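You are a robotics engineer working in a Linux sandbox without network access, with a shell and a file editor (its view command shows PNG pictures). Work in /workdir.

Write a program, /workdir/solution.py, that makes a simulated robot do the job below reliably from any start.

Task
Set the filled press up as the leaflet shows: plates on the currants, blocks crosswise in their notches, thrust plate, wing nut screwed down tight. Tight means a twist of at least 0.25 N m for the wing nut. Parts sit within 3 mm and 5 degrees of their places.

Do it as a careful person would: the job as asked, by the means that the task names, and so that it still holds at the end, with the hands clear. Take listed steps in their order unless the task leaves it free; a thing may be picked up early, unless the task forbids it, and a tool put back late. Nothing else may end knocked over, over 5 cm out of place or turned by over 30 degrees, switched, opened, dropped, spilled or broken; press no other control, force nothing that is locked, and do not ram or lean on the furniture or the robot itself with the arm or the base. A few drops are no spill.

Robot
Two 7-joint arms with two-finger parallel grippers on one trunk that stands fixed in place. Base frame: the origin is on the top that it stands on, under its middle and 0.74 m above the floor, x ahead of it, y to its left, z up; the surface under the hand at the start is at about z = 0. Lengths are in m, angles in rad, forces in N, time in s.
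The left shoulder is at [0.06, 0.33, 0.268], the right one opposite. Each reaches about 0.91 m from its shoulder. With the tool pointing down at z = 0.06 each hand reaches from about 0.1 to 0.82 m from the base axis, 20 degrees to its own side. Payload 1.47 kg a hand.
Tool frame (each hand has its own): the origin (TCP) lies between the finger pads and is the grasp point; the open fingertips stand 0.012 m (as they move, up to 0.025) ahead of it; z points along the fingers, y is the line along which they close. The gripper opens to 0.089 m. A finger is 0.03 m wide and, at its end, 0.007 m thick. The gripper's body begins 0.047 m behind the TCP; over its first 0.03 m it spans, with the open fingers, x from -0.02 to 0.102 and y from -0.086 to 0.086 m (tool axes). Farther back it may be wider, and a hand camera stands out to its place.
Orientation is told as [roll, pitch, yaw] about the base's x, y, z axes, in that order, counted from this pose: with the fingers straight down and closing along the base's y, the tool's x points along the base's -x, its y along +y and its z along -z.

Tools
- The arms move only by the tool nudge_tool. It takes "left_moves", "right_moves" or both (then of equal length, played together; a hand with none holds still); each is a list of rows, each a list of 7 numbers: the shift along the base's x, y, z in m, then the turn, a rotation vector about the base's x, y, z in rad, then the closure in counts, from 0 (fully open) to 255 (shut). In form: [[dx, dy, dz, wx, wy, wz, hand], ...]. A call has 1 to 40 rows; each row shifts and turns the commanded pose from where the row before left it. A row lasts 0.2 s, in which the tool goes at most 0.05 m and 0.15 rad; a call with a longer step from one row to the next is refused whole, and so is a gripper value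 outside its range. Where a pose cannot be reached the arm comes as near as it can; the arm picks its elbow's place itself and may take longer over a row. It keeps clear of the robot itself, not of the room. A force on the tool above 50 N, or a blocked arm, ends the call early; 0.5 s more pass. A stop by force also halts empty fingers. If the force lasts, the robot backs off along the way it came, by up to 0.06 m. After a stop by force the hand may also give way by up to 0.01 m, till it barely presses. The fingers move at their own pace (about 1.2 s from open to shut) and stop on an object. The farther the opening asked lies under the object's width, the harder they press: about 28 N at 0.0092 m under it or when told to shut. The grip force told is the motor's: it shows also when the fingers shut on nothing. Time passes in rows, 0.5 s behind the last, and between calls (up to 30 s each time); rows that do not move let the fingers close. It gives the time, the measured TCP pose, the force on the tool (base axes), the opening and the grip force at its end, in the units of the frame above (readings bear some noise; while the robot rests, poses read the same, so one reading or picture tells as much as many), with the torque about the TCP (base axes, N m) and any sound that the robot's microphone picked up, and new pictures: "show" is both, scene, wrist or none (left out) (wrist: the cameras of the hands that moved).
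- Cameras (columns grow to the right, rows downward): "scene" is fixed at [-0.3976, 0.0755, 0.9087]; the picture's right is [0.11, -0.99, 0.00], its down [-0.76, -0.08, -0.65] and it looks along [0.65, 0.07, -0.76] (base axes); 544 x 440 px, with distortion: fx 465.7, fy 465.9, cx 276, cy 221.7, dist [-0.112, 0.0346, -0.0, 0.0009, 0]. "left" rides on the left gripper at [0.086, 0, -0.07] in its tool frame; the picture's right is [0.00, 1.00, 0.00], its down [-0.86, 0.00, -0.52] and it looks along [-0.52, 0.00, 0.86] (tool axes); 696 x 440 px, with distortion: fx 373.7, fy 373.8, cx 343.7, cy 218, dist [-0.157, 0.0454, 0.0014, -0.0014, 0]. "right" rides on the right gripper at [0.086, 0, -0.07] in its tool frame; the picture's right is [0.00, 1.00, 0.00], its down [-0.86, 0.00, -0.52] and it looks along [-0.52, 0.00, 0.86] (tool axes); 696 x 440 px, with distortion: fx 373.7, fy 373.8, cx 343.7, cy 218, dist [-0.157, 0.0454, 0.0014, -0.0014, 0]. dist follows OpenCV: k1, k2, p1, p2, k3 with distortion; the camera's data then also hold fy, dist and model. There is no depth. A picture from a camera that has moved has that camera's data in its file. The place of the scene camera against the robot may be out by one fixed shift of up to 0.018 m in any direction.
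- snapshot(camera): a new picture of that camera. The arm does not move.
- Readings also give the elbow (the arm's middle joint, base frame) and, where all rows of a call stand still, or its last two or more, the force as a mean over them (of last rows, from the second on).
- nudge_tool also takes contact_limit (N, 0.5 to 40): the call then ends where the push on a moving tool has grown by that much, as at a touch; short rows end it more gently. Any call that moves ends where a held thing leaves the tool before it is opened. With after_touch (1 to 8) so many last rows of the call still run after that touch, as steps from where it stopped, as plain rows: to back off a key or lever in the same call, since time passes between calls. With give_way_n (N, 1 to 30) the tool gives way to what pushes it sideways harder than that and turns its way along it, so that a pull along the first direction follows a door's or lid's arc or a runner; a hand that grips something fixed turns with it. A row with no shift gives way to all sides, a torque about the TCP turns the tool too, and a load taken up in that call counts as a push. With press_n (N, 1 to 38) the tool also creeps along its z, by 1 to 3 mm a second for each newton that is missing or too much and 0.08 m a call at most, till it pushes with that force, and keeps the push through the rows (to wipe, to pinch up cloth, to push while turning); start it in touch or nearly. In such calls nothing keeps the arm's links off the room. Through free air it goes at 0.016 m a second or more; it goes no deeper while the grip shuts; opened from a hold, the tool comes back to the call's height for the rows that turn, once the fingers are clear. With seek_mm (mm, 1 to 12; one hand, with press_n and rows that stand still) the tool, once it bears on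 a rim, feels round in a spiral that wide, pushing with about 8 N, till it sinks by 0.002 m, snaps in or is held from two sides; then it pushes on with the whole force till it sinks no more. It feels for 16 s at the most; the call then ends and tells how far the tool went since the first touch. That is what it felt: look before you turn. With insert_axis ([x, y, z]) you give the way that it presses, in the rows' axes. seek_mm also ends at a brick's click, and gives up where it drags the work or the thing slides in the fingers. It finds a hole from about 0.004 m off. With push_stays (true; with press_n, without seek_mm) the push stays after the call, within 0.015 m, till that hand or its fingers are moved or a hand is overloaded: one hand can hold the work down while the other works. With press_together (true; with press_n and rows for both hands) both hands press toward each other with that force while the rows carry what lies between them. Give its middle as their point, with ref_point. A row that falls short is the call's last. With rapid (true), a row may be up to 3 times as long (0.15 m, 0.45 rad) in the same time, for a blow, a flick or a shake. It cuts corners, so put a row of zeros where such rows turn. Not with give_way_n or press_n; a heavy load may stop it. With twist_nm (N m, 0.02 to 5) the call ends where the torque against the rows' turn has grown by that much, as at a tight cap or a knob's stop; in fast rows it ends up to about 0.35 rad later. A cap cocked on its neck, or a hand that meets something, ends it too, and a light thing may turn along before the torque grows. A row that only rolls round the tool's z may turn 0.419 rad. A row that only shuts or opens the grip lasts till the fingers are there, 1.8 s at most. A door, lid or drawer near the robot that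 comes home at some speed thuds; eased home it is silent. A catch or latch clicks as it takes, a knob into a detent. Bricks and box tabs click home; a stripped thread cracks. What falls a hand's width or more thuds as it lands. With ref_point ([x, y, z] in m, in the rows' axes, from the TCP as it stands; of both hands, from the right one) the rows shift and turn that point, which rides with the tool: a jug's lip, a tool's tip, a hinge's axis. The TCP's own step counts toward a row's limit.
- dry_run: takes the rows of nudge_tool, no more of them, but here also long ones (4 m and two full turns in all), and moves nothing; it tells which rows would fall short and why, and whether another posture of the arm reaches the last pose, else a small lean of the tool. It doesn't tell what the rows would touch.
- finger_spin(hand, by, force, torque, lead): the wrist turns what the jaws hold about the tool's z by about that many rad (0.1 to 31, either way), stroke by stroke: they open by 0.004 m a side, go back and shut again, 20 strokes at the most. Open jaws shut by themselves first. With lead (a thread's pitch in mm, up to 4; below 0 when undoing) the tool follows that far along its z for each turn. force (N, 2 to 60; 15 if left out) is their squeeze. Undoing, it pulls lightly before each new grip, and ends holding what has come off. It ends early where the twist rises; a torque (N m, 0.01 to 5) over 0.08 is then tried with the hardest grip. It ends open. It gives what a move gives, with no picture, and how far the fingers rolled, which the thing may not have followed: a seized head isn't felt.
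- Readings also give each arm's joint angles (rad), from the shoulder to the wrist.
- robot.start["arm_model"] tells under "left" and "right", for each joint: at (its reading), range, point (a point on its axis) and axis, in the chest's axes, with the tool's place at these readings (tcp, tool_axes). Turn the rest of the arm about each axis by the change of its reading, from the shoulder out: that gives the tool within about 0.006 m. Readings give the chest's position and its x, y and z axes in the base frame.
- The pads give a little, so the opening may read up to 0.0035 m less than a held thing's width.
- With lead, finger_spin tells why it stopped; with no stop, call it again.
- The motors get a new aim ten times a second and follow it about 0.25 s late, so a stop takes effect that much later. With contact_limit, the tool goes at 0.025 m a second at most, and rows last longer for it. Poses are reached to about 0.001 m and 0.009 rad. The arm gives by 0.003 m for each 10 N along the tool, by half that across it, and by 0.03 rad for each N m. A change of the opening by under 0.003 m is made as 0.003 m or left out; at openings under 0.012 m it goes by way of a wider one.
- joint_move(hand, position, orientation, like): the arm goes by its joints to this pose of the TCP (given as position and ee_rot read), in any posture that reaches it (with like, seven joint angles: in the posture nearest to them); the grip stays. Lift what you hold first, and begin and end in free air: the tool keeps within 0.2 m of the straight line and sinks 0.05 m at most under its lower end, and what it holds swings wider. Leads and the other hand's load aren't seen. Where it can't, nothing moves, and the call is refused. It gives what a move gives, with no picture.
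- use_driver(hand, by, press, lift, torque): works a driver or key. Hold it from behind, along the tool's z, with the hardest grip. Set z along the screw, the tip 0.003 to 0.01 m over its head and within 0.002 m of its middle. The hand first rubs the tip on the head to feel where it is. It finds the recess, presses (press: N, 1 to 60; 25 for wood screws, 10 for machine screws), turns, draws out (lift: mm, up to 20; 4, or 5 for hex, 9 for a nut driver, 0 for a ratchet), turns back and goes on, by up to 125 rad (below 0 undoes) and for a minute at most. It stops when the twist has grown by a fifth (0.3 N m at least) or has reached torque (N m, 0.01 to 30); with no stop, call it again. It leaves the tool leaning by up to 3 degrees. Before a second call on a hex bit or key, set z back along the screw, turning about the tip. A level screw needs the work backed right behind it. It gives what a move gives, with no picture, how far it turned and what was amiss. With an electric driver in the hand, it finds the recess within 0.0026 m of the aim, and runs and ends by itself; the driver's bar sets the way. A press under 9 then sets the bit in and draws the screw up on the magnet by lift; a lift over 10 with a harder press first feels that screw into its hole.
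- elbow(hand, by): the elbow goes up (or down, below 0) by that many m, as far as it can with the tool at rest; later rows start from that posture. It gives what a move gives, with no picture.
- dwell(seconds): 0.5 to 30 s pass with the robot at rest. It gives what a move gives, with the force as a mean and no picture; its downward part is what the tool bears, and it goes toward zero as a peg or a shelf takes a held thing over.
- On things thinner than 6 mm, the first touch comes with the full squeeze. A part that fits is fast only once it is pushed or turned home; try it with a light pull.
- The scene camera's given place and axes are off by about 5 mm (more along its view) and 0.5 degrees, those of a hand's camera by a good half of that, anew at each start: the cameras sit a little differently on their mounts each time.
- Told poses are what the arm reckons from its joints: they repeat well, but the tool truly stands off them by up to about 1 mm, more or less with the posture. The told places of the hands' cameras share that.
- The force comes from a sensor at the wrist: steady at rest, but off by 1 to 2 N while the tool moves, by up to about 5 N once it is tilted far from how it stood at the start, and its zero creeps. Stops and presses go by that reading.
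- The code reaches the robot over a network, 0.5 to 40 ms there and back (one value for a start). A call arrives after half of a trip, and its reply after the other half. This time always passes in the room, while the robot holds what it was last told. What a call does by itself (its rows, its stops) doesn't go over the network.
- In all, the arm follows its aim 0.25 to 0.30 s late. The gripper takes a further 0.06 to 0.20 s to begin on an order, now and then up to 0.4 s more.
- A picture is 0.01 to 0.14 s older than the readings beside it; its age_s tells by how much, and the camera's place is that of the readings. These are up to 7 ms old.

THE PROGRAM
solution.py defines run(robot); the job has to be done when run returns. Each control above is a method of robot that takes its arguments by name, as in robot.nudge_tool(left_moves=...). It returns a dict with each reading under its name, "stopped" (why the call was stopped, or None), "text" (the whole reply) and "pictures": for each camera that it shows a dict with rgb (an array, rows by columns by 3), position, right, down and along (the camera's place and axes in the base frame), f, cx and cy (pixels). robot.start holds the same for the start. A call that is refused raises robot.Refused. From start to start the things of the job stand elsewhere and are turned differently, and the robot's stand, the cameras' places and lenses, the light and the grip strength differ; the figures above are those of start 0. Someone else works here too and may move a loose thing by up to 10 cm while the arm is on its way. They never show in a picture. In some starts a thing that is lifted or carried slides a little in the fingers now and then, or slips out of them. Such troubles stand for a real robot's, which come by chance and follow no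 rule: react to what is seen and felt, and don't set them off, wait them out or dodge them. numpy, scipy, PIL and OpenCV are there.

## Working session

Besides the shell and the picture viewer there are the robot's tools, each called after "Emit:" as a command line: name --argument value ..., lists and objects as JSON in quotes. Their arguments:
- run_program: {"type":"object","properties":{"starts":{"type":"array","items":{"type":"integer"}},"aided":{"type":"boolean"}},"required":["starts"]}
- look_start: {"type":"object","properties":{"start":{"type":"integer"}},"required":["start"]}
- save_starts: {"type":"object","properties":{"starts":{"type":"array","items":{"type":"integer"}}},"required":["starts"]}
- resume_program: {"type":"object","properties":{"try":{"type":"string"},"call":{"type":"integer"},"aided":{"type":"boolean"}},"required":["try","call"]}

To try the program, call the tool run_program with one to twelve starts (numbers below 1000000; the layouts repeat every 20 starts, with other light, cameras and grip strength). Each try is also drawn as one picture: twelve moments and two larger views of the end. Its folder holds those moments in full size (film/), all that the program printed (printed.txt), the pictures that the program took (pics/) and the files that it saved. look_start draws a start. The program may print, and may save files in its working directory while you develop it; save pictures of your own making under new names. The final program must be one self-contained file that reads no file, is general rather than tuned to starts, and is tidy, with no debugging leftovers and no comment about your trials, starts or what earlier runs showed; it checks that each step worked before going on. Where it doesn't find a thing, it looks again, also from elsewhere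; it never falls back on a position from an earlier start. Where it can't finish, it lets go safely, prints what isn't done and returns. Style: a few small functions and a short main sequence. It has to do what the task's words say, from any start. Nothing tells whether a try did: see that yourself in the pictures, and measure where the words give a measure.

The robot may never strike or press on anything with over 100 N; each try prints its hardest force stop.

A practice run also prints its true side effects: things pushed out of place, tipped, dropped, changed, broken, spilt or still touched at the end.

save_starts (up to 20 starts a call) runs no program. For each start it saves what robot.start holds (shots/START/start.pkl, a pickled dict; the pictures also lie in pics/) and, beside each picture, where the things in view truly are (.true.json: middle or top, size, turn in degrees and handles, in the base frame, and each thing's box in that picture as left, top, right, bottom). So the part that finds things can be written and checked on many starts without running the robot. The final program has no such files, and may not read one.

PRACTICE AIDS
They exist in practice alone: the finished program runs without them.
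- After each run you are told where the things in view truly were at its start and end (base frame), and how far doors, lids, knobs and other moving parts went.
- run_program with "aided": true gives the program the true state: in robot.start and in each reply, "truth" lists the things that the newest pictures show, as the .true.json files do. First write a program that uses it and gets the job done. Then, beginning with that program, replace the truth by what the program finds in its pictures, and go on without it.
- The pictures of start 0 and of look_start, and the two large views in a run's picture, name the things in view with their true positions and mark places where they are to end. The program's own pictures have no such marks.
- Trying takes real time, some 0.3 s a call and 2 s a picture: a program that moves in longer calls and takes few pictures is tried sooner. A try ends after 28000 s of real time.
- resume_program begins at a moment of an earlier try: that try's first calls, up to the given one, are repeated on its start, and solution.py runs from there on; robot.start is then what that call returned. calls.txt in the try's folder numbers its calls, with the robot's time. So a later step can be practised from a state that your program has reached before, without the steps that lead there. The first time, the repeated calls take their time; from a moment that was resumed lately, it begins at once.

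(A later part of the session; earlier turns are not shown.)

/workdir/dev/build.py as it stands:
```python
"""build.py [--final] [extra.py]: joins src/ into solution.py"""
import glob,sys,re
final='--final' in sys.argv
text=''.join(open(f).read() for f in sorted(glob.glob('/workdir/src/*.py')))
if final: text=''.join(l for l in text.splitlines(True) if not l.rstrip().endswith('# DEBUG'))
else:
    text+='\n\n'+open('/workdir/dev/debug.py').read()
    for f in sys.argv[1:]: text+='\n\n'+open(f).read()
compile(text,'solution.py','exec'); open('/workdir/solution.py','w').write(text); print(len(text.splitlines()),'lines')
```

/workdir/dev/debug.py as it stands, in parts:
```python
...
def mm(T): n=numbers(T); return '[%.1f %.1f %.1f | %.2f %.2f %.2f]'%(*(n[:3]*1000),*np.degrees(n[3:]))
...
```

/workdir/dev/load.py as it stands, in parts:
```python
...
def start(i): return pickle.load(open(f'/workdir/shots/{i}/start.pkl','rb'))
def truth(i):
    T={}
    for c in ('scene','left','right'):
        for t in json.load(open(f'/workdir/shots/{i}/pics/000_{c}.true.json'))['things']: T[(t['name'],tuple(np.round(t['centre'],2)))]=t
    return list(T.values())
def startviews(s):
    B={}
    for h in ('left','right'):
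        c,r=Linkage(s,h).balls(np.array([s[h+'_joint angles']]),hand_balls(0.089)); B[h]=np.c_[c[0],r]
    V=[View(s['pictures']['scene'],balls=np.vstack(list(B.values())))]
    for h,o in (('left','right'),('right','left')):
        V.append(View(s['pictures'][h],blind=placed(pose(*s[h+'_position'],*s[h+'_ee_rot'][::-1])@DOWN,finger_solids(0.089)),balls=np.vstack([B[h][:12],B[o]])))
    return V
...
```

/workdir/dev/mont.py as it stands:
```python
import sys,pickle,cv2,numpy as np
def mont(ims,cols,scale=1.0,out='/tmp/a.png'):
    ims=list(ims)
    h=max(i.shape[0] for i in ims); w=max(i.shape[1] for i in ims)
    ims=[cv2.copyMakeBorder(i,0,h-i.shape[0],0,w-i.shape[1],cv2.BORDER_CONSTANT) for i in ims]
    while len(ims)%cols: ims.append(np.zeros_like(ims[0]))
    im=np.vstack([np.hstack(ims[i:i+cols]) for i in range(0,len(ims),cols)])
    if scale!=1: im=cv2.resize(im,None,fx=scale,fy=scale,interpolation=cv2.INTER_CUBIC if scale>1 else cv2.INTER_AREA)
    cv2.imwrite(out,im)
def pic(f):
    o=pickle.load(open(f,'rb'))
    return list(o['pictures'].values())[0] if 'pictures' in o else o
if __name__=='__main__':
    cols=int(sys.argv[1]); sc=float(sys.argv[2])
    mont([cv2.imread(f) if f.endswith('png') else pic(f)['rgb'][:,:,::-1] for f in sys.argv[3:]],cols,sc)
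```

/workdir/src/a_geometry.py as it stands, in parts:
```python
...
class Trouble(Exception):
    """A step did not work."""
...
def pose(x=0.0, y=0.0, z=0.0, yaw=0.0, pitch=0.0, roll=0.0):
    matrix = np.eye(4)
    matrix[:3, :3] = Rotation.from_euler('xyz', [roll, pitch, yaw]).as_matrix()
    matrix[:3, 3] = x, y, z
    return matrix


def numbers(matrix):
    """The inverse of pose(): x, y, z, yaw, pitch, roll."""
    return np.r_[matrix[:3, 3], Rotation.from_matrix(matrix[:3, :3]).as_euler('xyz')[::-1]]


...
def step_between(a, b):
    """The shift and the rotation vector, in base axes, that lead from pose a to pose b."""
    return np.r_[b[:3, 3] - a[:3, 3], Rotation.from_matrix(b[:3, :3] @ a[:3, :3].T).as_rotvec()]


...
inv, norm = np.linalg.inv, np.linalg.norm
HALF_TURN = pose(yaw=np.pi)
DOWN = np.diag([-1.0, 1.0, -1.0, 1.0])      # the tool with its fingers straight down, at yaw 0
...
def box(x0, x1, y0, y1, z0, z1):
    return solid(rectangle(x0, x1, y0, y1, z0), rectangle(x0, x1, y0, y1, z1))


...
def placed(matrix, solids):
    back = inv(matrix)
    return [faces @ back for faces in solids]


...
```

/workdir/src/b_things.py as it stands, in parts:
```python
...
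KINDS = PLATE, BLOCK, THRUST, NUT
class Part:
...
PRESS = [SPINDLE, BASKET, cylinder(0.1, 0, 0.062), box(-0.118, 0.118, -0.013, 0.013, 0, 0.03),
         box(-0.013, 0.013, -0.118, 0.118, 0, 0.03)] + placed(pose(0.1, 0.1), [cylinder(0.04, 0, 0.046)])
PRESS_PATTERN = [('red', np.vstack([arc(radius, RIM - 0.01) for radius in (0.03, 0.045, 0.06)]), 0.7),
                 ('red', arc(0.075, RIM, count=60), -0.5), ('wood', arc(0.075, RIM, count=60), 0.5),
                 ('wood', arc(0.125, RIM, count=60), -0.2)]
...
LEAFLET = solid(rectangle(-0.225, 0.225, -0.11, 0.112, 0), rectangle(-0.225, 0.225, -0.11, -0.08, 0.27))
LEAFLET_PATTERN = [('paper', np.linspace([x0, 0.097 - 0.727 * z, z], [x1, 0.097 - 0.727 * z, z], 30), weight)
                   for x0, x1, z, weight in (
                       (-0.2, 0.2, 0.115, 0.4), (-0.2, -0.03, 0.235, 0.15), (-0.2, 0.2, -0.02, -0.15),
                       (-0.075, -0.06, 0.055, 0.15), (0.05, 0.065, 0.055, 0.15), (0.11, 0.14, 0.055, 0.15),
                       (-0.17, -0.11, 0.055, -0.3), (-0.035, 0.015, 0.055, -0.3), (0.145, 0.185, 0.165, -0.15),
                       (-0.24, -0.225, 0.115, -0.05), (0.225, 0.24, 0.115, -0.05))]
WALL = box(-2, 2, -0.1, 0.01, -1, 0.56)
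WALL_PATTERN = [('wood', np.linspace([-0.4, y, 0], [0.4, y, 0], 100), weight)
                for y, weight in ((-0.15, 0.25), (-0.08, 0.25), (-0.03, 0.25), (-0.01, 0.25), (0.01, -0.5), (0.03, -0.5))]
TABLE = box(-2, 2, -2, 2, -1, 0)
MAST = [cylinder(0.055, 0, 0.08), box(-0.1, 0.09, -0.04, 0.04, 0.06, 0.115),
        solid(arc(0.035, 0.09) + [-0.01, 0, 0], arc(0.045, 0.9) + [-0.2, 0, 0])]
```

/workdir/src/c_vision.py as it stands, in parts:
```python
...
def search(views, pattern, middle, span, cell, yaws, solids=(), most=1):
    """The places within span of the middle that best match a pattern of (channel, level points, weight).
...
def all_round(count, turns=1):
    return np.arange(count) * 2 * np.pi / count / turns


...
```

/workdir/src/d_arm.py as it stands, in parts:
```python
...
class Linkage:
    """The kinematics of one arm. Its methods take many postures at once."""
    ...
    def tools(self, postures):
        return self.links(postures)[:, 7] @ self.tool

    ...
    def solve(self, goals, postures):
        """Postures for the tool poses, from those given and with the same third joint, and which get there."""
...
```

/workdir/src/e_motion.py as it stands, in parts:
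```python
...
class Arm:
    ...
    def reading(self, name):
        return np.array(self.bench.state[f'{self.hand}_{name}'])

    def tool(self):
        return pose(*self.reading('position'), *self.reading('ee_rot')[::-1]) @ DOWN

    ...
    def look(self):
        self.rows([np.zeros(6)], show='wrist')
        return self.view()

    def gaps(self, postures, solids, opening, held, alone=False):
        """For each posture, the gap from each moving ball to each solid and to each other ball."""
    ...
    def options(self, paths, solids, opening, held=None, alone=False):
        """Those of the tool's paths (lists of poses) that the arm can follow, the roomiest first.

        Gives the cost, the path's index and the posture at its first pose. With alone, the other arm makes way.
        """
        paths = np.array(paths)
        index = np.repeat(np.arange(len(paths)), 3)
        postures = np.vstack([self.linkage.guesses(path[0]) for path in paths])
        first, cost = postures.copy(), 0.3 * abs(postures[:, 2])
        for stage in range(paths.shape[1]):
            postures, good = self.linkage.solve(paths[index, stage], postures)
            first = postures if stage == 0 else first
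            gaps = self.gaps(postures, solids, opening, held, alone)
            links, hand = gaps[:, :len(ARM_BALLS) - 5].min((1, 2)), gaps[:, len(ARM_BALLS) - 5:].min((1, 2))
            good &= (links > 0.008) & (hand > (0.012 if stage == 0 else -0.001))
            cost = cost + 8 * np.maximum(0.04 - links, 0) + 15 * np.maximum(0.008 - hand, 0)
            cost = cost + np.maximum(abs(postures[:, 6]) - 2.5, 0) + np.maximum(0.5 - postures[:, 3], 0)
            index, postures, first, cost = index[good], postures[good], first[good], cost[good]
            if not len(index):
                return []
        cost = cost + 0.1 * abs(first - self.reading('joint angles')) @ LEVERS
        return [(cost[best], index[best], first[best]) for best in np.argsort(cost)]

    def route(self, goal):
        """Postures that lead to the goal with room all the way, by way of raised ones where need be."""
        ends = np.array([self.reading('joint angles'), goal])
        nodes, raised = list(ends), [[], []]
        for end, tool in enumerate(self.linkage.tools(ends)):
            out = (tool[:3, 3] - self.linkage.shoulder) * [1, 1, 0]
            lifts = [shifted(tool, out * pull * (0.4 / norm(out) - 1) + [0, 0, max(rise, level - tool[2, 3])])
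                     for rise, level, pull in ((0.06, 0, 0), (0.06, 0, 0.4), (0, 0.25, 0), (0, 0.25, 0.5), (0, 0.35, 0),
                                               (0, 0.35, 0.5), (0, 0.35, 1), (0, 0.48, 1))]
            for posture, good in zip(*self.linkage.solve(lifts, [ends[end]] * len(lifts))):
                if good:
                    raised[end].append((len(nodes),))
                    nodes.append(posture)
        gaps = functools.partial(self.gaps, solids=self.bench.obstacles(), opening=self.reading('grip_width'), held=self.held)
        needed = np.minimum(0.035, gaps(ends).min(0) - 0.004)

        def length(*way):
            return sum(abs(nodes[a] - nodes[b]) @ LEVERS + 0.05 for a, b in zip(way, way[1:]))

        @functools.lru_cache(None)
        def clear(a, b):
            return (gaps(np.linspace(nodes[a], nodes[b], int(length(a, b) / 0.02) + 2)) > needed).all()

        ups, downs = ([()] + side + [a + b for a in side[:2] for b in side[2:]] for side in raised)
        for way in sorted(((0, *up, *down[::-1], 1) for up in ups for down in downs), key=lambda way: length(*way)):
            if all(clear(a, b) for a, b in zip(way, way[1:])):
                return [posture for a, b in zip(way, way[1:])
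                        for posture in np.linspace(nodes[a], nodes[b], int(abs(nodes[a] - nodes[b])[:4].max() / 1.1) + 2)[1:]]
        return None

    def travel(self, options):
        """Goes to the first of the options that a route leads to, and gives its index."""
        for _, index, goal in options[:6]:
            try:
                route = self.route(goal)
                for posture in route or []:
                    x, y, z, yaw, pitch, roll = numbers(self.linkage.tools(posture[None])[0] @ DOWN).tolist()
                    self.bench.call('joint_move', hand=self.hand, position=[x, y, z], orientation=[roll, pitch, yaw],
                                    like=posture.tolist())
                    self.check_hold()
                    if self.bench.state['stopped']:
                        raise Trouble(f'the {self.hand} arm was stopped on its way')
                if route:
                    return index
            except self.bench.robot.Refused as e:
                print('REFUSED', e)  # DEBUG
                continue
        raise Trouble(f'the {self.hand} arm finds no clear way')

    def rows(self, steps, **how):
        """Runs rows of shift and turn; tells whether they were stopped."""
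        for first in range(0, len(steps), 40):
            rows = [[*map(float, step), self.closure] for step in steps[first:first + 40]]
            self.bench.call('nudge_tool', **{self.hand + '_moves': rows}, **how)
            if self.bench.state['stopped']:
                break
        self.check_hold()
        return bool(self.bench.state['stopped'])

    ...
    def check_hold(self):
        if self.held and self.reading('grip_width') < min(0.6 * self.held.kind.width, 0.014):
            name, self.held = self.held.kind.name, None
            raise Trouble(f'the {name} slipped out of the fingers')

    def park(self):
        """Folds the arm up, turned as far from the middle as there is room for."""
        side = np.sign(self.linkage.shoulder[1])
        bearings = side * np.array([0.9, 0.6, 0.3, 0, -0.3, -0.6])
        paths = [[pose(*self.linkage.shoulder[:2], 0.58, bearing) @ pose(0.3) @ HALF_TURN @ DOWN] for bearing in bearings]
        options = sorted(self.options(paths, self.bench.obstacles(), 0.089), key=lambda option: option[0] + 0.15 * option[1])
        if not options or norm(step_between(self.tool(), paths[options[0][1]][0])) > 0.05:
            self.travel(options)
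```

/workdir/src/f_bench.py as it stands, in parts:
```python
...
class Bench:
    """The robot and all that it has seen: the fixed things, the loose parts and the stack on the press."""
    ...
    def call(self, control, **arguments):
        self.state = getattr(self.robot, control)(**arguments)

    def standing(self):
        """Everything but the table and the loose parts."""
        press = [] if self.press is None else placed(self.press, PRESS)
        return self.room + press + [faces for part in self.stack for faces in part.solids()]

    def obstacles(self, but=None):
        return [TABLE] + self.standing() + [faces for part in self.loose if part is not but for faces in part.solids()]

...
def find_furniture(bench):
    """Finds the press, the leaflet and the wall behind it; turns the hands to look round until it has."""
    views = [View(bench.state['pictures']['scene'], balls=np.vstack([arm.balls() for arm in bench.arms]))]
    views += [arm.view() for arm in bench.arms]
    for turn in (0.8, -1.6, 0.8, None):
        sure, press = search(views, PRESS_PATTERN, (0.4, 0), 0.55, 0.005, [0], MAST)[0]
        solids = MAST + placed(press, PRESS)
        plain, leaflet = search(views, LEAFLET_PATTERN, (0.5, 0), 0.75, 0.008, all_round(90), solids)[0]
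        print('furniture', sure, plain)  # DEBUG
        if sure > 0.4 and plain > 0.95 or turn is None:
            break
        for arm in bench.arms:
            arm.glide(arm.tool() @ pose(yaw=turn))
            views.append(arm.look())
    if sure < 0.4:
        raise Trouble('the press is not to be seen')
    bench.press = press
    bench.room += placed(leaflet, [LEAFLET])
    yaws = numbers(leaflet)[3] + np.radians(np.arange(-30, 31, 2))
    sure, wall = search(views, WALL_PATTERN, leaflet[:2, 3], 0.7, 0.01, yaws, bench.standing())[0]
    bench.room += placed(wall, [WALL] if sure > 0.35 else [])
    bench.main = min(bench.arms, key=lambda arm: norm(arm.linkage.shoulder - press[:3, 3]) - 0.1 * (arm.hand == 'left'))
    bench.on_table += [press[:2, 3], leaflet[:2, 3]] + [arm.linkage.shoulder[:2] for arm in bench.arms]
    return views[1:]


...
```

View /tmp/a.png

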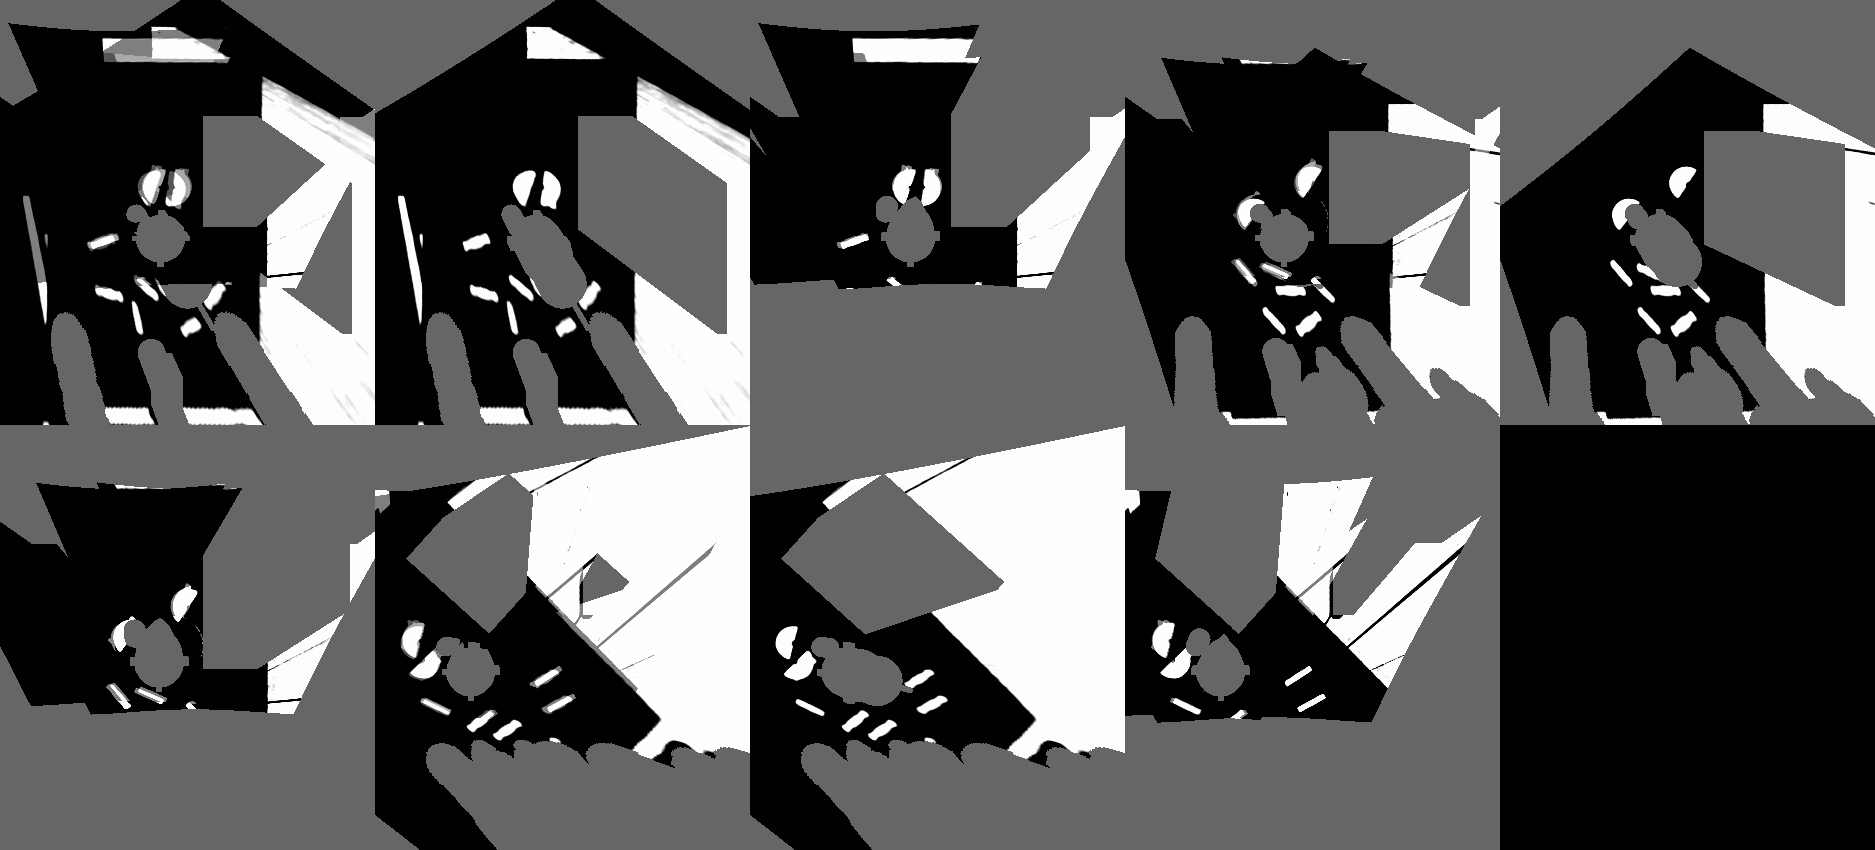

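```bash
cd /workdir && python3 - <<'E'
p='src/f_bench.py'; s=open(p).read()
a=s.index("    for turn in (0.8, -1.6"); b=s.index("    bench.main = min(")
s=s[:a]+'''    spins = [-1.3 * np.sign(arm.reading('joint angles')[6]) * np.eye(7)[6] for arm in bench.arms]
    for turn in range(4):
        for arm, spin in zip(bench.arms, spins):
            arm.swing(arm.reading('joint angles') + spin)
            views.append(arm.look())
        if turn:
            sure, press = search(views, PRESS_PATTERN, (0.4, 0), 0.55, 0.005, [0], MAST)[0]
            plain, leaflet = search(views, LEAFLET_PATTERN, (0.5, 0), 0.75, 0.008, all_round(90), MAST + placed(press, PRESS))[0]
            print('furniture', sure, plain)  # DEBUG
            if sure > 0.4 and plain > 0.95:
                break
    if sure < 0.4:
        raise Trouble('the press is not to be seen')
    bench.press = press
    bench.room += placed(leaflet, [LEAFLET])
    yaws = numbers(leaflet)[3] + np.radians(np.arange(-25, 26))
    sure, wall = search(views[1:], WALL_PATTERN, leaflet[:2, 3], 0.8, 0.006, yaws, bench.standing())[0]
    print('wall', sure, mm(inv(wall) @ press))  # DEBUG
    bench.room += placed(wall, [WALL] if sure > 0.3 else [])
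'''+s[b:]
open(p,'w').write(s)
p='src/b_things.py'; s=open(p).read()
s=s.replace("WALL = box(-2, 2, -0.1, 0.01, -1, 0.56)","WALL = box(-2, 2, -0.1, -0.02, -1, 0.545)       # stands a little behind the table's edge")
s=s.replace("(-0.01, 0.25), (0.01, -0.5), (0.03, -0.5))]","(-0.006, 0.25), (0.006, -0.5), (0.03, -0.5))]")
open(p,'w').write(s)
p='src/e_motion.py'; s=open(p).read()
a=s.index("    def travel("); b=s.index("    def rows(")
s=s[:a]+'''    def swing(self, posture):
        x, y, z, yaw, pitch, roll = numbers(self.linkage.tools(posture[None])[0] @ DOWN).tolist()
        self.bench.call('joint_move', hand=self.hand, position=[x, y, z], orientation=[roll, pitch, yaw], like=posture.tolist())
        self.check_hold()
        if self.bench.state['stopped']:
            raise Trouble(f'the {self.hand} arm was stopped on its way')

    def travel(self, options):
        """Goes to the first of the options that a route leads to, and gives its index."""
        for _, index, goal in options[:6]:
            try:
                route = self.route(goal)
                for posture in route:
                    self.swing(posture)
                if route:
                    return index
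            except self.bench.robot.Refused as e:
                print('REFUSED', e)  # DEBUG
                continue
        raise Trouble(f'the {self.hand} arm finds no clear way')

'''+s[b:]
s=s.replace("        return None\n\n    def swing","        return []\n\n    def swing")
a=s.index("        bearings = side *")
s=s[:a]+'''        paths = [[pose(*self.linkage.shoulder[:2], 0.6, side * bearing) @ pose(out) @ HALF_TURN @ DOWN]
                 for bearing in (0.9, 0.6, 0.3, 0, -0.3, -0.6) for out in (0.28, 0.36)]
        options = sorted(self.options(paths, self.bench.obstacles(), 0.089), key=lambda option: option[0] + 0.05 * option[1])
        if not options or norm(step_between(self.tool(), paths[options[0][1]][0])) > 0.05:
            self.travel(options)
'''
open(p,'w').write(s)
E
python3 dev/build.py
```

```text
890 lines
```

Emit:
run_program --starts '[11]'

```text
start 11: the program crashed; ended at 12 s after 8 calls; force stops 0; side effects: none; picture: runs/009_start11/film.png
truly, at the start (base frame, m): pressing plate middle [0.328, 0.341, 0.016], turned -99.0 degrees; pressing plate middle [0.565, 0.29, 0.016], turned -114.0 degrees; press block middle [0.197, 0.073, 0.012], turned 38.0 degrees; press block middle [0.182, -0.016, 0.012], turned -140.0 degrees; press block middle [0.296, -0.087, 0.012], turned -87.0 degrees; press block middle [0.317, -0.216, 0.012], turned -41.0 degrees; press block middle [0.17, 0.157, 0.012], turned -123.0 degrees; press block middle [0.108, -0.144, 0.012], turned -40.0 degrees; thrust plate middle [0.554, 0.479, 0.009], turned -138.0 degrees; wing nut middle [0.679, 0.385, 0.018], turned -116.0 degrees; juice dish middle [0.346, 0.007, 0.013], turned -135.0 degrees; leaflet middle [0.714, 0.142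, 0.133], turned -146.0 degrees
truly, at the end (base frame, m): pressing plate middle [0.328, 0.341, 0.016], turned -99.0 degrees; pressing plate middle [0.565, 0.29, 0.016], turned -114.0 degrees; press block middle [0.197, 0.073, 0.012], turned 38.0 degrees; press block middle [0.182, -0.016, 0.012], turned -140.0 degrees; press block middle [0.296, -0.087, 0.012], turned -87.0 degrees; press block middle [0.317, -0.216, 0.012], turned -41.0 degrees; press block middle [0.17, 0.157, 0.012], turned -123.0 degrees; press block middle [0.108, -0.144, 0.012], turned -40.0 degrees; thrust plate middle [0.554, 0.479, 0.009], turned -138.0 degrees; wing nut middle [0.679, 0.385, 0.018], turned -116.0 degrees; juice dish middle [0.346, 0.007, 0.013], turned -135.0 degrees; leaflet middle [0.714, 0.142, 0.133], turned -146.0 degrees
furniture 0.72884107 1.2113247
wall 0.69299 [204.4 432.0 0.0 | -45.00 0.00 0.00]
Traceback (most recent call last):
  File "solution.py", line 851, in run
    bench.main.other().park()
    ~~~~~~~~~~~~~~~~~~~~~~~^^
  File "solution.py", line 628, in park
    self.travel(options)
    ~~~~~~~~~~~^^^^^^^^^
  File "solution.py", line 594, in travel
    raise Trouble(f'the {self.hand} arm finds no clear way')
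<run_path>.Trouble: the right arm finds no clear way
```

```bash
cd /workdir && cat > dev/fake.py <<'E'
exec(open('/workdir/dev/load.py').read()); exec(open('/workdir/dev/debug.py').read())
dump=lambda *a:None
class Fake:
    class Refused(Exception): pass
    def __init__(s,i): s.start=start(i); s.s=dict(s.start); s.n=0; s.L={h:Linkage(s.start,h) for h in ('left','right')}; s.width={}
    def joint_move(s,hand,position,orientation,like):
        s.s=dict(s.s); s.s[hand+'_position']=position; s.s[hand+'_ee_rot']=orientation; s.s[hand+'_joint angles']=like; s.n+=1; return s.s
    def nudge_tool(s,left_moves=None,right_moves=None,**k):
        h='left' if left_moves else 'right'; s.s=dict(s.s); T=pose(*s.s[h+'_position'],*s.s[h+'_ee_rot'][::-1])@DOWN
        for r in left_moves or right_moves:
            T[:3,3]+=r[:3]; T[:3,:3]=Rotation.from_rotvec(r[3:6]).as_matrix()@T[:3,:3]
        q,ok=s.L[h].solve([T],[s.s[h+'_joint angles']])
        if not ok[0]: print('  !! nudge short',mm(T@DOWN))
        n=numbers(T@DOWN); s.s[h+'_position']=n[:3]; s.s[h+'_ee_rot']=n[3:][::-1]; s.s[h+'_joint angles']=q[0]; s.s[h+'_grip_width']=max(0.089*(1-r[6]/255),0.02); s.n+=1
        return s.s
import os
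def world(i):
    f=f'/workdir/dev/world{i}.pkl'
    if not os.path.exists(f):
        V=startviews(start(i))
        P=search(V,PRESS_PATTERN,(0.4,0),0.55,0.005,[0],MAST)[0][1]
        L=search(V,LEAFLET_PATTERN,(0.5,0),0.75,0.008,all_round(90),MAST+placed(P,PRESS))[0][1]
        pickle.dump((P@pose(yaw=np.pi if i in (4,7,17,18) else np.radians(-135)),L),open(f,'wb'))
    P,L=pickle.load(open(f,'rb'))
    r=Fake(i); b=Bench(r); b.press=P; b.room+=placed(L,[LEAFLET])+placed(P@pose(0,0.43,0,np.pi),[WALL])
    K={k.name:k for k in KINDS}
    b.loose=[Part(K[t['name']],pose(*t['centre'][:2],0,np.radians(t['yaw']))@pose(0,-0.003*(t['name']=='pressing plate'))) for t in truth(i) if t['name'] in K]
    b.on_table=[P[:2,3],L[:2,3]]+[a.linkage.shoulder[:2] for a in b.arms]+[p.place[:2,3] for p in b.loose]
    for a in b.arms:
        q=a.reading('joint angles'); q[6]-=2.6*np.sign(q[6]); a.swing(q)
    return r,b
E
cat > /tmp/t.py <<'E'
exec(open('/workdir/dev/fake.py').read())
for i in range(20):
    r,b=world(i); a=b.arms[1]
    try: a.park(); print(i,r.n,a.reading('position'),a.reading('joint angles'))
    except Trouble as e:
        print(i,e)
        paths = [[pose(*a.linkage.shoulder[:2], 0.6, -bearing) @ pose(out) @ HALF_TURN @ DOWN] for bearing in (0.9, 0.6, 0.3, 0, -0.3, -0.6) for out in (0.28, 0.36)]
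        o=a.options(paths,b.obstacles(),0.089); print(len(o),o[:2],a.reading('joint angles'))
        if o:
            ends=np.array([a.reading('joint angles'),o[0][2]]); g=a.gaps(np.linspace(*ends,30),b.obstacles(),0.089,None); need=np.minimum(0.035,np.minimum(g[0],g[-1])-0.004)
            d=(g-need).min(0); print([(x+5,y,d[x,y].round(3),need[x,y].round(3)) for x,y in zip(*np.nonzero(d<0))])
E
python3 /tmp/t.py | sed 's/np.float64//g;s/np.int64//g'
```

```text
0 the right arm finds no clear way
36 [((0.05438330534191613), (10), array([ 0.6   , -0.1986,  0.    ,  1.0632, -0.0001,  2.2768, -0.0001])), ((0.07538330534191615), (8), array([ 0.3   , -0.1986,  0.    ,  1.0632, -0.0001,  2.2768, -0.0001]))] [ 0.607 -0.136  0.061  1.573  0.009  1.703  0.129]
[]
1 the right arm finds no clear way
36 [((0.06654226961800822), (10), array([ 0.6002, -0.1985,  0.    ,  1.0627,  0.0001,  2.2773,  0.0001])), ((0.08754226961800818), (8), array([ 0.3002, -0.1985,  0.    ,  1.0627,  0.0001,  2.2773,  0.0001]))] [ 0.684 -0.009  0.08   1.484  0.002  1.667  0.223]
[]
2 the right arm finds no clear way
36 [((0.08451860524219157), (10), array([ 0.5997, -0.1984,  0.    ,  1.0632, -0.    ,  2.2768, -0.0002])), ((0.10551860524219173), (8), array([ 0.2997, -0.1984,  0.    ,  1.0632, -0.    ,  2.2768, -0.0002]))] [ 0.867 -0.059  0.086  1.574  0.003  1.627  0.411]
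[]
3 the right arm finds no clear way
36 [((0.09099702678150642), (10), array([ 0.6   , -0.1985,  0.    ,  1.0634, -0.0001,  2.2767,  0.0001])), ((0.1119970267815065), (8), array([ 0.3   , -0.1985,  0.    ,  1.0634, -0.0001,  2.2767,  0.0001]))] [ 0.77  -0.265  0.075  1.878  0.019  1.527  0.298]
[]
4 4 [ 0.3276 -0.4126  0.6   ] [-0.2999 -0.1996  0.      1.0651 -0.      2.2759  0.0001]
5 the right arm finds no clear way
36 [((0.07723293537976461), (10), array([ 0.6003, -0.1993,  0.    ,  1.0646, -0.0001,  2.2764,  0.0002])), ((0.09823293537976473), (8), array([ 0.3003, -0.1993,  0.    ,  1.0646, -0.0001,  2.2764,  0.0002]))] [0.705 0.    0.086 1.576 0.    1.564 0.251]
[]
6 the right arm finds no clear way
36 [((0.08761394742315169), (10), array([ 0.6003, -0.199 ,  0.    ,  1.0639,  0.0001,  2.2765,  0.0002])), ((0.0892279358849975), (11), array([0.6003, 0.155 , 0.    , 0.6285, 0.    , 2.358 , 0.0002]))] [ 0.52   0.168  0.195  1.47  -0.033  1.506  0.172]
[]
7 4 [ 0.3274 -0.4126  0.6   ] [-0.2995 -0.1985  0.      1.0632  0.0001  2.2769  0.0003]
8 the right arm finds no clear way
36 [((0.0956911719535395), (10), array([ 0.5999, -0.1985,  0.    ,  1.0634,  0.    ,  2.2767, -0.0001])), ((0.11669117195353945), (8), array([ 0.2999, -0.1985,  0.    ,  1.0634,  0.    ,  2.2767, -0.0001]))] [ 0.864 -0.087  0.091  1.737  0.007  1.492  0.413]
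[]
9 the right arm finds no clear way
36 [((0.08388577246121094), (10), array([ 0.5999, -0.1985,  0.    ,  1.0633, -0.0001,  2.2767, -0.    ])), ((0.104885772461211), (8), array([ 0.2999, -0.1985,  0.    ,  1.0633, -0.0001,  2.2767, -0.    ]))] [ 0.731 -0.22  -0.059  1.881 -0.012  1.48   0.134]
[]
10 the right arm finds no clear way
36 [((0.07488658222381245), (10), array([ 0.5998, -0.1985,  0.    ,  1.0633, -0.    ,  2.2768, -0.0002])), ((0.0958865822238124), (8), array([ 0.2998, -0.1985,  0.    ,  1.0633, -0.    ,  2.2768, -0.0002]))] [ 0.86  -0.051  0.075  1.464  0.003  1.728  0.396]
[]
11 the right arm finds no clear way
36 [((0.08555457101313428), (10), array([ 0.6003, -0.1989,  0.    ,  1.0642,  0.    ,  2.2763,  0.0003])), ((0.09391384017987814), (8), array([ 0.3003, -0.1989,  0.    ,  1.0642,  0.    ,  2.2763,  0.0003]))] [ 0.51   0.066  0.124  1.609 -0.009  1.464  0.094]
[]
12 the right arm finds no clear way
36 [((0.08492768583208322), (8), array([ 0.3005, -0.1981,  0.    ,  1.0623, -0.0001,  2.2773,  0.0005])), ((0.08611861135852975), (10), array([ 0.6005, -0.1981,  0.    ,  1.0623, -0.0001,  2.2773,  0.0005]))] [ 0.442  0.108  0.216  1.459 -0.024  1.576  0.116]
[]
13 the right arm finds no clear way
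36 [((0.08769110883051408), (8), array([ 0.2999, -0.1991,  0.    ,  1.0644,  0.0001,  2.2763,  0.    ])), ((0.08964341629341617), (10), array([ 0.5999, -0.1991,  0.    ,  1.0644,  0.0001,  2.2763,  0.    ]))] [ 0.436  0.12   0.237  1.47  -0.028  1.555  0.13 ]
[]
14 the right arm finds no clear way
36 [((0.06890934250516968), (10), array([ 0.6   , -0.1988,  0.    ,  1.0636, -0.    ,  2.2768, -0.0002])), ((0.08990934250516971), (8), array([ 0.3   , -0.1988,  0.    ,  1.0636, -0.    ,  2.2768, -0.0002]))] [ 0.808 -0.134  0.073  1.541  0.01   1.735  0.34 ]
[]
15 the right arm finds no clear way
36 [((0.07857179549175783), (10), array([ 0.6005, -0.1989,  0.    ,  1.0641, -0.    ,  2.2764,  0.0005])), ((0.09957179549175771), (8), array([ 0.3005, -0.1989,  0.    ,  1.0641, -0.    ,  2.2764,  0.0005]))] [ 0.634 -0.168  0.061  1.871  0.01   1.438  0.15 ]
[]
16 the right arm finds no clear way
36 [((0.08927819679232929), (10), array([ 0.6   , -0.1984,  0.    ,  1.0627,  0.0001,  2.2772, -0.    ])), ((0.11027819679232923), (8), array([ 0.3   , -0.1984,  0.    ,  1.0627,  0.0001,  2.2772, -0.    ]))] [ 0.857 -0.08   0.094  1.658  0.007  1.564  0.408]
[]
17 3 [ 0.34   -0.3301  0.6   ] [-0.0002 -0.1993  0.      1.0645  0.      2.2764 -0.0001]
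18 3 [ 0.3275 -0.4127  0.6   ] [-0.3    -0.1982  0.      1.0631  0.      2.2765  0.0002]
19 the right arm finds no clear way
36 [((0.08443122354237426), (10), array([ 0.6002, -0.199 ,  0.    ,  1.0639, -0.    ,  2.2768,  0.0001])), ((0.10543122354237414), (8), array([ 0.3002, -0.199 ,  0.    ,  1.0639, -0.    ,  2.2768,  0.0001]))] [ 0.864 -0.087  0.073  1.616  0.007  1.614  0.396]
[]
```

```bash
cd /workdir && python3 - <<'E'
p='src/e_motion.py'; s=open(p).read()
s=s.replace("self.linkage.shoulder[:2], 0.6, side * bearing) @ pose(out)","self.linkage.shoulder[:2], 0.5, side * bearing) @ pose(out)").replace("for out in (0.28, 0.36)]","for out in (0.26, 0.34)]")
s=s.replace("options[:6]","options[:12]")
open(p,'w').write(s)
E
python3 /tmp/t.py | sed 's/np.float64//g;s/np.int64//g' | cut -c1-150; python3 dev/build.py
```

```text
0 3 [ 0.3084 -0.253   0.5   ] [ 0.3    -0.5363  0.      1.7232 -0.0001  1.9545 -0.0001]
1 3 [ 0.3201 -0.33    0.5   ] [ 0.0003 -0.5364  0.      1.7229  0.      1.955   0.0002]
2 3 [ 0.3201 -0.3301  0.5   ] [-0.0003 -0.5361  0.      1.7232 -0.0001  1.9545 -0.0002]
3 3 [ 0.32   -0.3302  0.5   ] [ 0.0001 -0.5362  0.      1.7234 -0.0002  1.9544  0.0002]
4 3 [ 0.3201 -0.3299  0.5   ] [ 0.0001 -0.5367  0.      1.724   0.      1.9541  0.0001]
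5 3 [ 0.3198 -0.3301  0.5   ] [ 0.0003 -0.5366  0.      1.7238 -0.0001  1.9544  0.0002]
6 3 [ 0.3201 -0.3301  0.5   ] [ 0.0004 -0.5364  0.      1.7233  0.0001  1.9545  0.0002]
7 3 [ 0.3199 -0.3299  0.5   ] [ 0.0005 -0.5363  0.      1.7233  0.0001  1.9546  0.0003]
8 3 [ 0.3201 -0.3299  0.5   ] [-0.0001 -0.5362  0.      1.7234  0.      1.9544 -0.0001]
9 3 [ 0.3198 -0.33    0.5   ] [-0.0001 -0.536   0.      1.7232 -0.0001  1.9545 -0.    ]
10 3 [ 0.3201 -0.33    0.5   ] [-0.0002 -0.5361  0.      1.7232 -0.      1.9545 -0.0002]
11 3 [ 0.32 -0.33  0.5 ] [ 0.0003 -0.5363  0.      1.7236 -0.0001  1.9543  0.0004]
12 3 [ 0.3199 -0.3301  0.5   ] [ 0.0006 -0.5361  0.      1.723  -0.0001  1.9547  0.0006]
13 3 [ 0.3201 -0.3299  0.5   ] [-0.0001 -0.5365  0.      1.7238  0.0001  1.9542 -0.    ]
14 3 [ 0.3199 -0.33    0.5   ] [-0.     -0.5363  0.      1.7233 -0.      1.9546 -0.0002]
15 3 [ 0.32   -0.3299  0.5   ] [ 0.0006 -0.5363  0.      1.7236 -0.      1.9543  0.0005]
16 3 [ 0.3083 -0.2532  0.5   ] [ 0.3001 -0.5362  0.      1.7229  0.      1.9548  0.    ]
17 3 [ 0.32   -0.3301  0.5   ] [-0.0002 -0.5366  0.      1.7237  0.      1.9544 -0.0001]
18 3 [ 0.32 -0.33  0.5 ] [ 0.     -0.5358  0.      1.7231  0.0001  1.9542  0.0002]
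19 3 [ 0.3084 -0.2532  0.5   ] [ 0.3001 -0.5364  0.      1.7235  0.      1.9547  0.0001]
890 lines
```

Emit:
run_program --starts '[11]'

```text
start 11: the program ran to its end; ended at 228 s after 129 calls; force stops 0; side effects: none; picture: runs/010_start11/film.png
truly, at the start (base frame, m): pressing plate middle [0.328, 0.341, 0.016], turned -99.0 degrees; pressing plate middle [0.565, 0.29, 0.016], turned -114.0 degrees; press block middle [0.197, 0.073, 0.012], turned 38.0 degrees; press block middle [0.182, -0.016, 0.012], turned -140.0 degrees; press block middle [0.296, -0.087, 0.012], turned -87.0 degrees; press block middle [0.317, -0.216, 0.012], turned -41.0 degrees; press block middle [0.17, 0.157, 0.012], turned -123.0 degrees; press block middle [0.108, -0.144, 0.012], turned -40.0 degrees; thrust plate middle [0.554, 0.479, 0.009], turned -138.0 degrees; wing nut middle [0.679, 0.385, 0.018], turned -116.0 degrees; juice dish middle [0.346, 0.007, 0.013], turned -135.0 degrees; leaflet middle [0.714, 0.142, 0.133], turned -146.0 degrees
truly, at the end (base frame, m): pressing plate middle [0.372, 0.125, 0.14], turned -135.0 degrees; pressing plate middle [0.323, 0.173, 0.14], turned 44.0 degrees; press block middle [0.197, 0.073, 0.012], turned 38.0 degrees; press block middle [0.324, 0.127, 0.158], turned -45.0 degrees; press block middle [0.368, -0.102, 0.01], turned -97.0 degrees; press block middle [0.37, 0.171, 0.158], turned -45.0 degrees; press block middle [0.17, 0.157, 0.012], turned -123.0 degrees; press block middle [0.108, -0.144, 0.012], turned -40.0 degrees; thrust plate middle [0.554, 0.479, 0.009], turned -138.0 degrees; wing nut middle [0.679, 0.385, 0.018], turned -116.0 degrees; juice dish middle [0.346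, 0.007, 0.013], turned -135.0 degrees; leaflet middle [0.714, 0.142, 0.133], turned -146.0 degrees
1.4]
  held [40.9 0.2 -43.0 | -0.23 -0.90 0.02] share 0.55 F [ 0.   0.1 -0.9]
  staves 0.45918367346938777 [0.2 0.3 0.0 | -0.19 0.00 0.00]
  over [0.7 0.1 20.2 | -0.14 -0.10 0.13] [-0.4  0.5 -1. ]
  down True [0.2 -0.5 1.9 | -0.13 0.19 -0.10] [-0.1  0.2  0.8] [ 0.03 -0.06  0.  ]
  held [40.5 0.2 -42.5 | -0.46 -1.04 0.03] share 0.65 F [0.  0.3 0.2]
  lies [0.3 0.4 2.3 | 0.24 0.35 0.26] share 0.96 [323.7 172.0 124.3 | 45.07 0.35 0.26]
BLOCK [71]
  seen [295.6 -87.2 -0.0 | 92.84 0.00 0.00] was off by [-2.2 0.9 -0.0 | -0.58 0.00 0.00]
  at grip False 0.8245614035087719 [ 0.0006 -0.0001 -0.0004  0.002   0.0001 -0.0027]
  width 0.0202 20.9 [40.1 0.7 -37.2 | 0.15 0.11 0.00]
   call 81 nudge_tool stopped: stopped in row 3 (left hand): the held thing left the tool; the commanded pose is now the measured one
the press block slipped out of the fingers
  seen [316.3 -215.6 -0.0 | 139.18 0.00 0.00] was off by [-0.3 6.0 -0.0 | -0.35 0.00 0.00]
  at grip False 0.7652173913043478 [-0.0004  0.0008  0.0001 -0.002  -0.0023  0.0053]
  width 0.0202 20.5 [39.3 0.2 -37.5 | -0.31 -0.17 0.12]
  held [39.8 0.3 -38.0 | -0.11 -0.43 0.11] share 0.70 F [ 0.   0.4 -0.3]
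  held [41.5 0.2 -37.0 | -0.12 -2.34 0.11] share 0.37 F [-0.2  0.1 -0.6]
  held [41.8 -0.2 -37.0 | -0.46 -2.54 0.13] share 0.45 F [-0.4  0.1 -0.3]
  staves 0.6901408450704225 [0.4 -0.1 0.0 | -0.11 0.00 0.00]
  over [-0.1 -0.4 17.7 | -0.30 0.04 -0.01] [-0.5  0.3 -0.2]
  down True [-0.2 -0.3 -1.4 | -0.30 0.04 -0.01] [0.  0.1 0.8] [-0.03  0.    0.01]
  held [41.3 0.3 -35.6 | -0.17 -4.20 0.11] share 0.75 F [0.  0.2 0.5]
  lies [-1.9 -0.4 0.1 | 0.29 0.33 -0.28] share 0.94 [370.6 170.3 146.3 | 135.12 0.33 -0.28]
BLOCK [104]
  seen [181.6 -15.5 0.0 | 39.72 0.00 0.00] was off by [-1.6 -0.4 0.0 | -0.19 0.00 0.00]
  at grip False 0.7931034482758621 [ 0.0006 -0.0004 -0.0003  0.0031  0.0026  0.0041]
  width 0.0202 20.9 [39.9 0.5 -37.3 | -0.23 0.11 -0.23]
  held [39.3 0.4 -37.1 | 0.01 -0.11 -0.23] share 0.74 F [ 0.   0.1 -0.5]
  held [39.3 0.5 -37.3 | 0.07 0.09 -0.23] share 0.57 F [-0.1  0.7 -0.3]
  held [39.0 0.4 -37.1 | 0.24 0.06 -0.23] share 0.58 F [-0.4  0.4 -0.1]
  staves 0.5868544600938967 [0.2 -0.0 0.0 | -0.07 0.00 0.00]
  over [-0.6 -0.1 17.7 | -0.12 -0.11 -0.06] [-0.2  0.4 -0.4]
  down True [-0.3 0.2 -0.3 | -0.12 -0.11 -0.06] [-0.8  0.9  0.4] [-0.12 -0.1   0.01]
  held [39.3 0.3 -37.4 | 0.19 0.18 -0.23] share 0.60 F [-0.6  0.8  0.4]
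  lies [-0.4 -0.5 0.3 | -0.24 0.47 -0.09] share 0.89 [324.3 126.3 146.5 | 134.59 0.47 -0.09]
```

```bash
cd /workdir && head -32 runs/010_start11/printed.txt | cut -c1-220; ls runs/010_start11 | tr '\n' ' '
```

```text
furniture 0.72717744 1.2151315
wall 0.6938908 [153.4 432.0 0.0 | -45.00 0.00 0.00]
press 0.7973389 -2.356194490192345 0.9183673469387755 [ 0.3463  0.1488  0.     -2.3592  0.      0.    ] mount [ 0.4178  0.1427  4.7552  0.2419  0.3794 -1.9949]
[('pressing plate', array([ 0.5629,  0.2923, -1.9866])), ('press block', array([ 0.1826, -0.0142,  0.6966])), ('press block', array([ 0.2964, -0.085 ,  1.6305])), ('press block', array([ 0.109 , -0.1414,  2.4477])), ('pr
PLATE [21]
  seen [324.8 342.1 -0.0 | -99.28 0.00 0.00] was off by [0.3 -1.5 -0.0 | -0.11 0.00 0.00]
  at grip False 0.7127659574468085 [ 0.0004  0.0006  0.      0.0023  0.0016 -0.0019]
  width 0.0202 20.8 [39.7 -0.1 -42.8 | 0.11 -0.11 0.11]
  held [40.4 0.3 -42.9 | -0.10 -0.34 0.11] share 0.65 F [ 0.   0.4 -1.4]
  held [40.7 0.3 -43.0 | 0.03 -0.50 0.11] share 0.65 F [ 0.2  0.5 -1.2]
  held [40.8 0.3 -43.1 | 0.04 -0.45 0.10] share 0.69 F [ 0.   0.  -1.3]
  staves 0.6479591836734694 [0.6 -0.5 0.0 | -0.02 0.00 0.00]
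  over [-0.2 0.8 20.4 | 0.34 -0.04 -0.02] [ 0.1  0.4 -0.9]
  down True [-0.1 0.8 1.4 | 0.22 -0.16 -0.02] [0.  0.3 0.5] [-0.08  0.01  0.  ]
  held [39.6 0.3 -42.5 | -0.29 -0.21 0.12] share 0.77 F [0.2 0.2 0.1]
  lies [-1.4 0.5 2.1 | 0.06 0.39 0.29] share 0.95 [370.2 126.8 124.1 | -135.11 0.39 0.29]
PLATE [46]
  seen [562.6 291.1 -0.0 | -114.02 0.00 0.00] was off by [1.3 0.2 -0.0 | -0.20 0.00 0.00]
  at grip False 0.8118279569892473 [ 0.0008  0.001   0.0004  0.0072 -0.001  -0.0057]
  width 0.0202 21.3 [40.6 -0.2 -43.0 | 0.33 -0.52 -0.00]
  held [41.9 0.2 -43.7 | 0.03 -0.73 0.01] share 0.57 F [-0.1  0.4 -1.3]
  held [41.5 0.2 -43.4 | -0.18 -0.94 0.01] share 0.48 F [ 0.   0.3 -1.4]
  held [40.9 0.2 -43.0 | -0.23 -0.90 0.02] share 0.55 F [ 0.   0.1 -0.9]
  staves 0.45918367346938777 [0.2 0.3 0.0 | -0.19 0.00 0.00]
  over [0.7 0.1 20.2 | -0.14 -0.10 0.13] [-0.4  0.5 -1. ]
  down True [0.2 -0.5 1.9 | -0.13 0.19 -0.10] [-0.1  0.2  0.8] [ 0.03 -0.06  0.  ]
  held [40.5 0.2 -42.5 | -0.46 -1.04 0.03] share 0.65 F [0.  0.3 0.2]
  lies [0.3 0.4 2.3 | 0.24 0.35 0.26] share 0.96 [323.7 172.0 124.3 | 45.07 0.35 0.26]
BLOCK [71]
  seen [295.6 -87.2 -0.0 | 92.84 0.00 0.00] was off by [-2.2 0.9 -0.0 | -0.58 0.00 0.00]
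  at grip False 0.8245614035087719 [ 0.0006 -0.0001 -0.0004  0.002   0.0001 -0.0027]
  width 0.0202 20.9 [40.1 0.7 -37.2 | 0.15 0.11 0.00]
021_survey.pkl 025_hover.pkl 028_grip.pkl 032_held.pkl 036_held.pkl 039_held.pkl 042_held.pkl 046_placed.pkl 050_hover.pkl 053_grip.pkl 057_held.pkl 061_held.pkl 064_held.pkl 067_held.pkl 071_placed.pkl 075_hover.pkl 078_grip.pkl 084_hover.pkl 087_grip.pkl 091_held.pkl 094_held.pkl 097_held.pkl 100_held.pkl 104_placed.pkl 109_hover.pkl 112_grip.pkl 116_held.pkl 119_held.pkl 122_held.pkl 125_held.pkl 129_placed.pkl calls.txt film film.png pics printed.txt solution.py 
```

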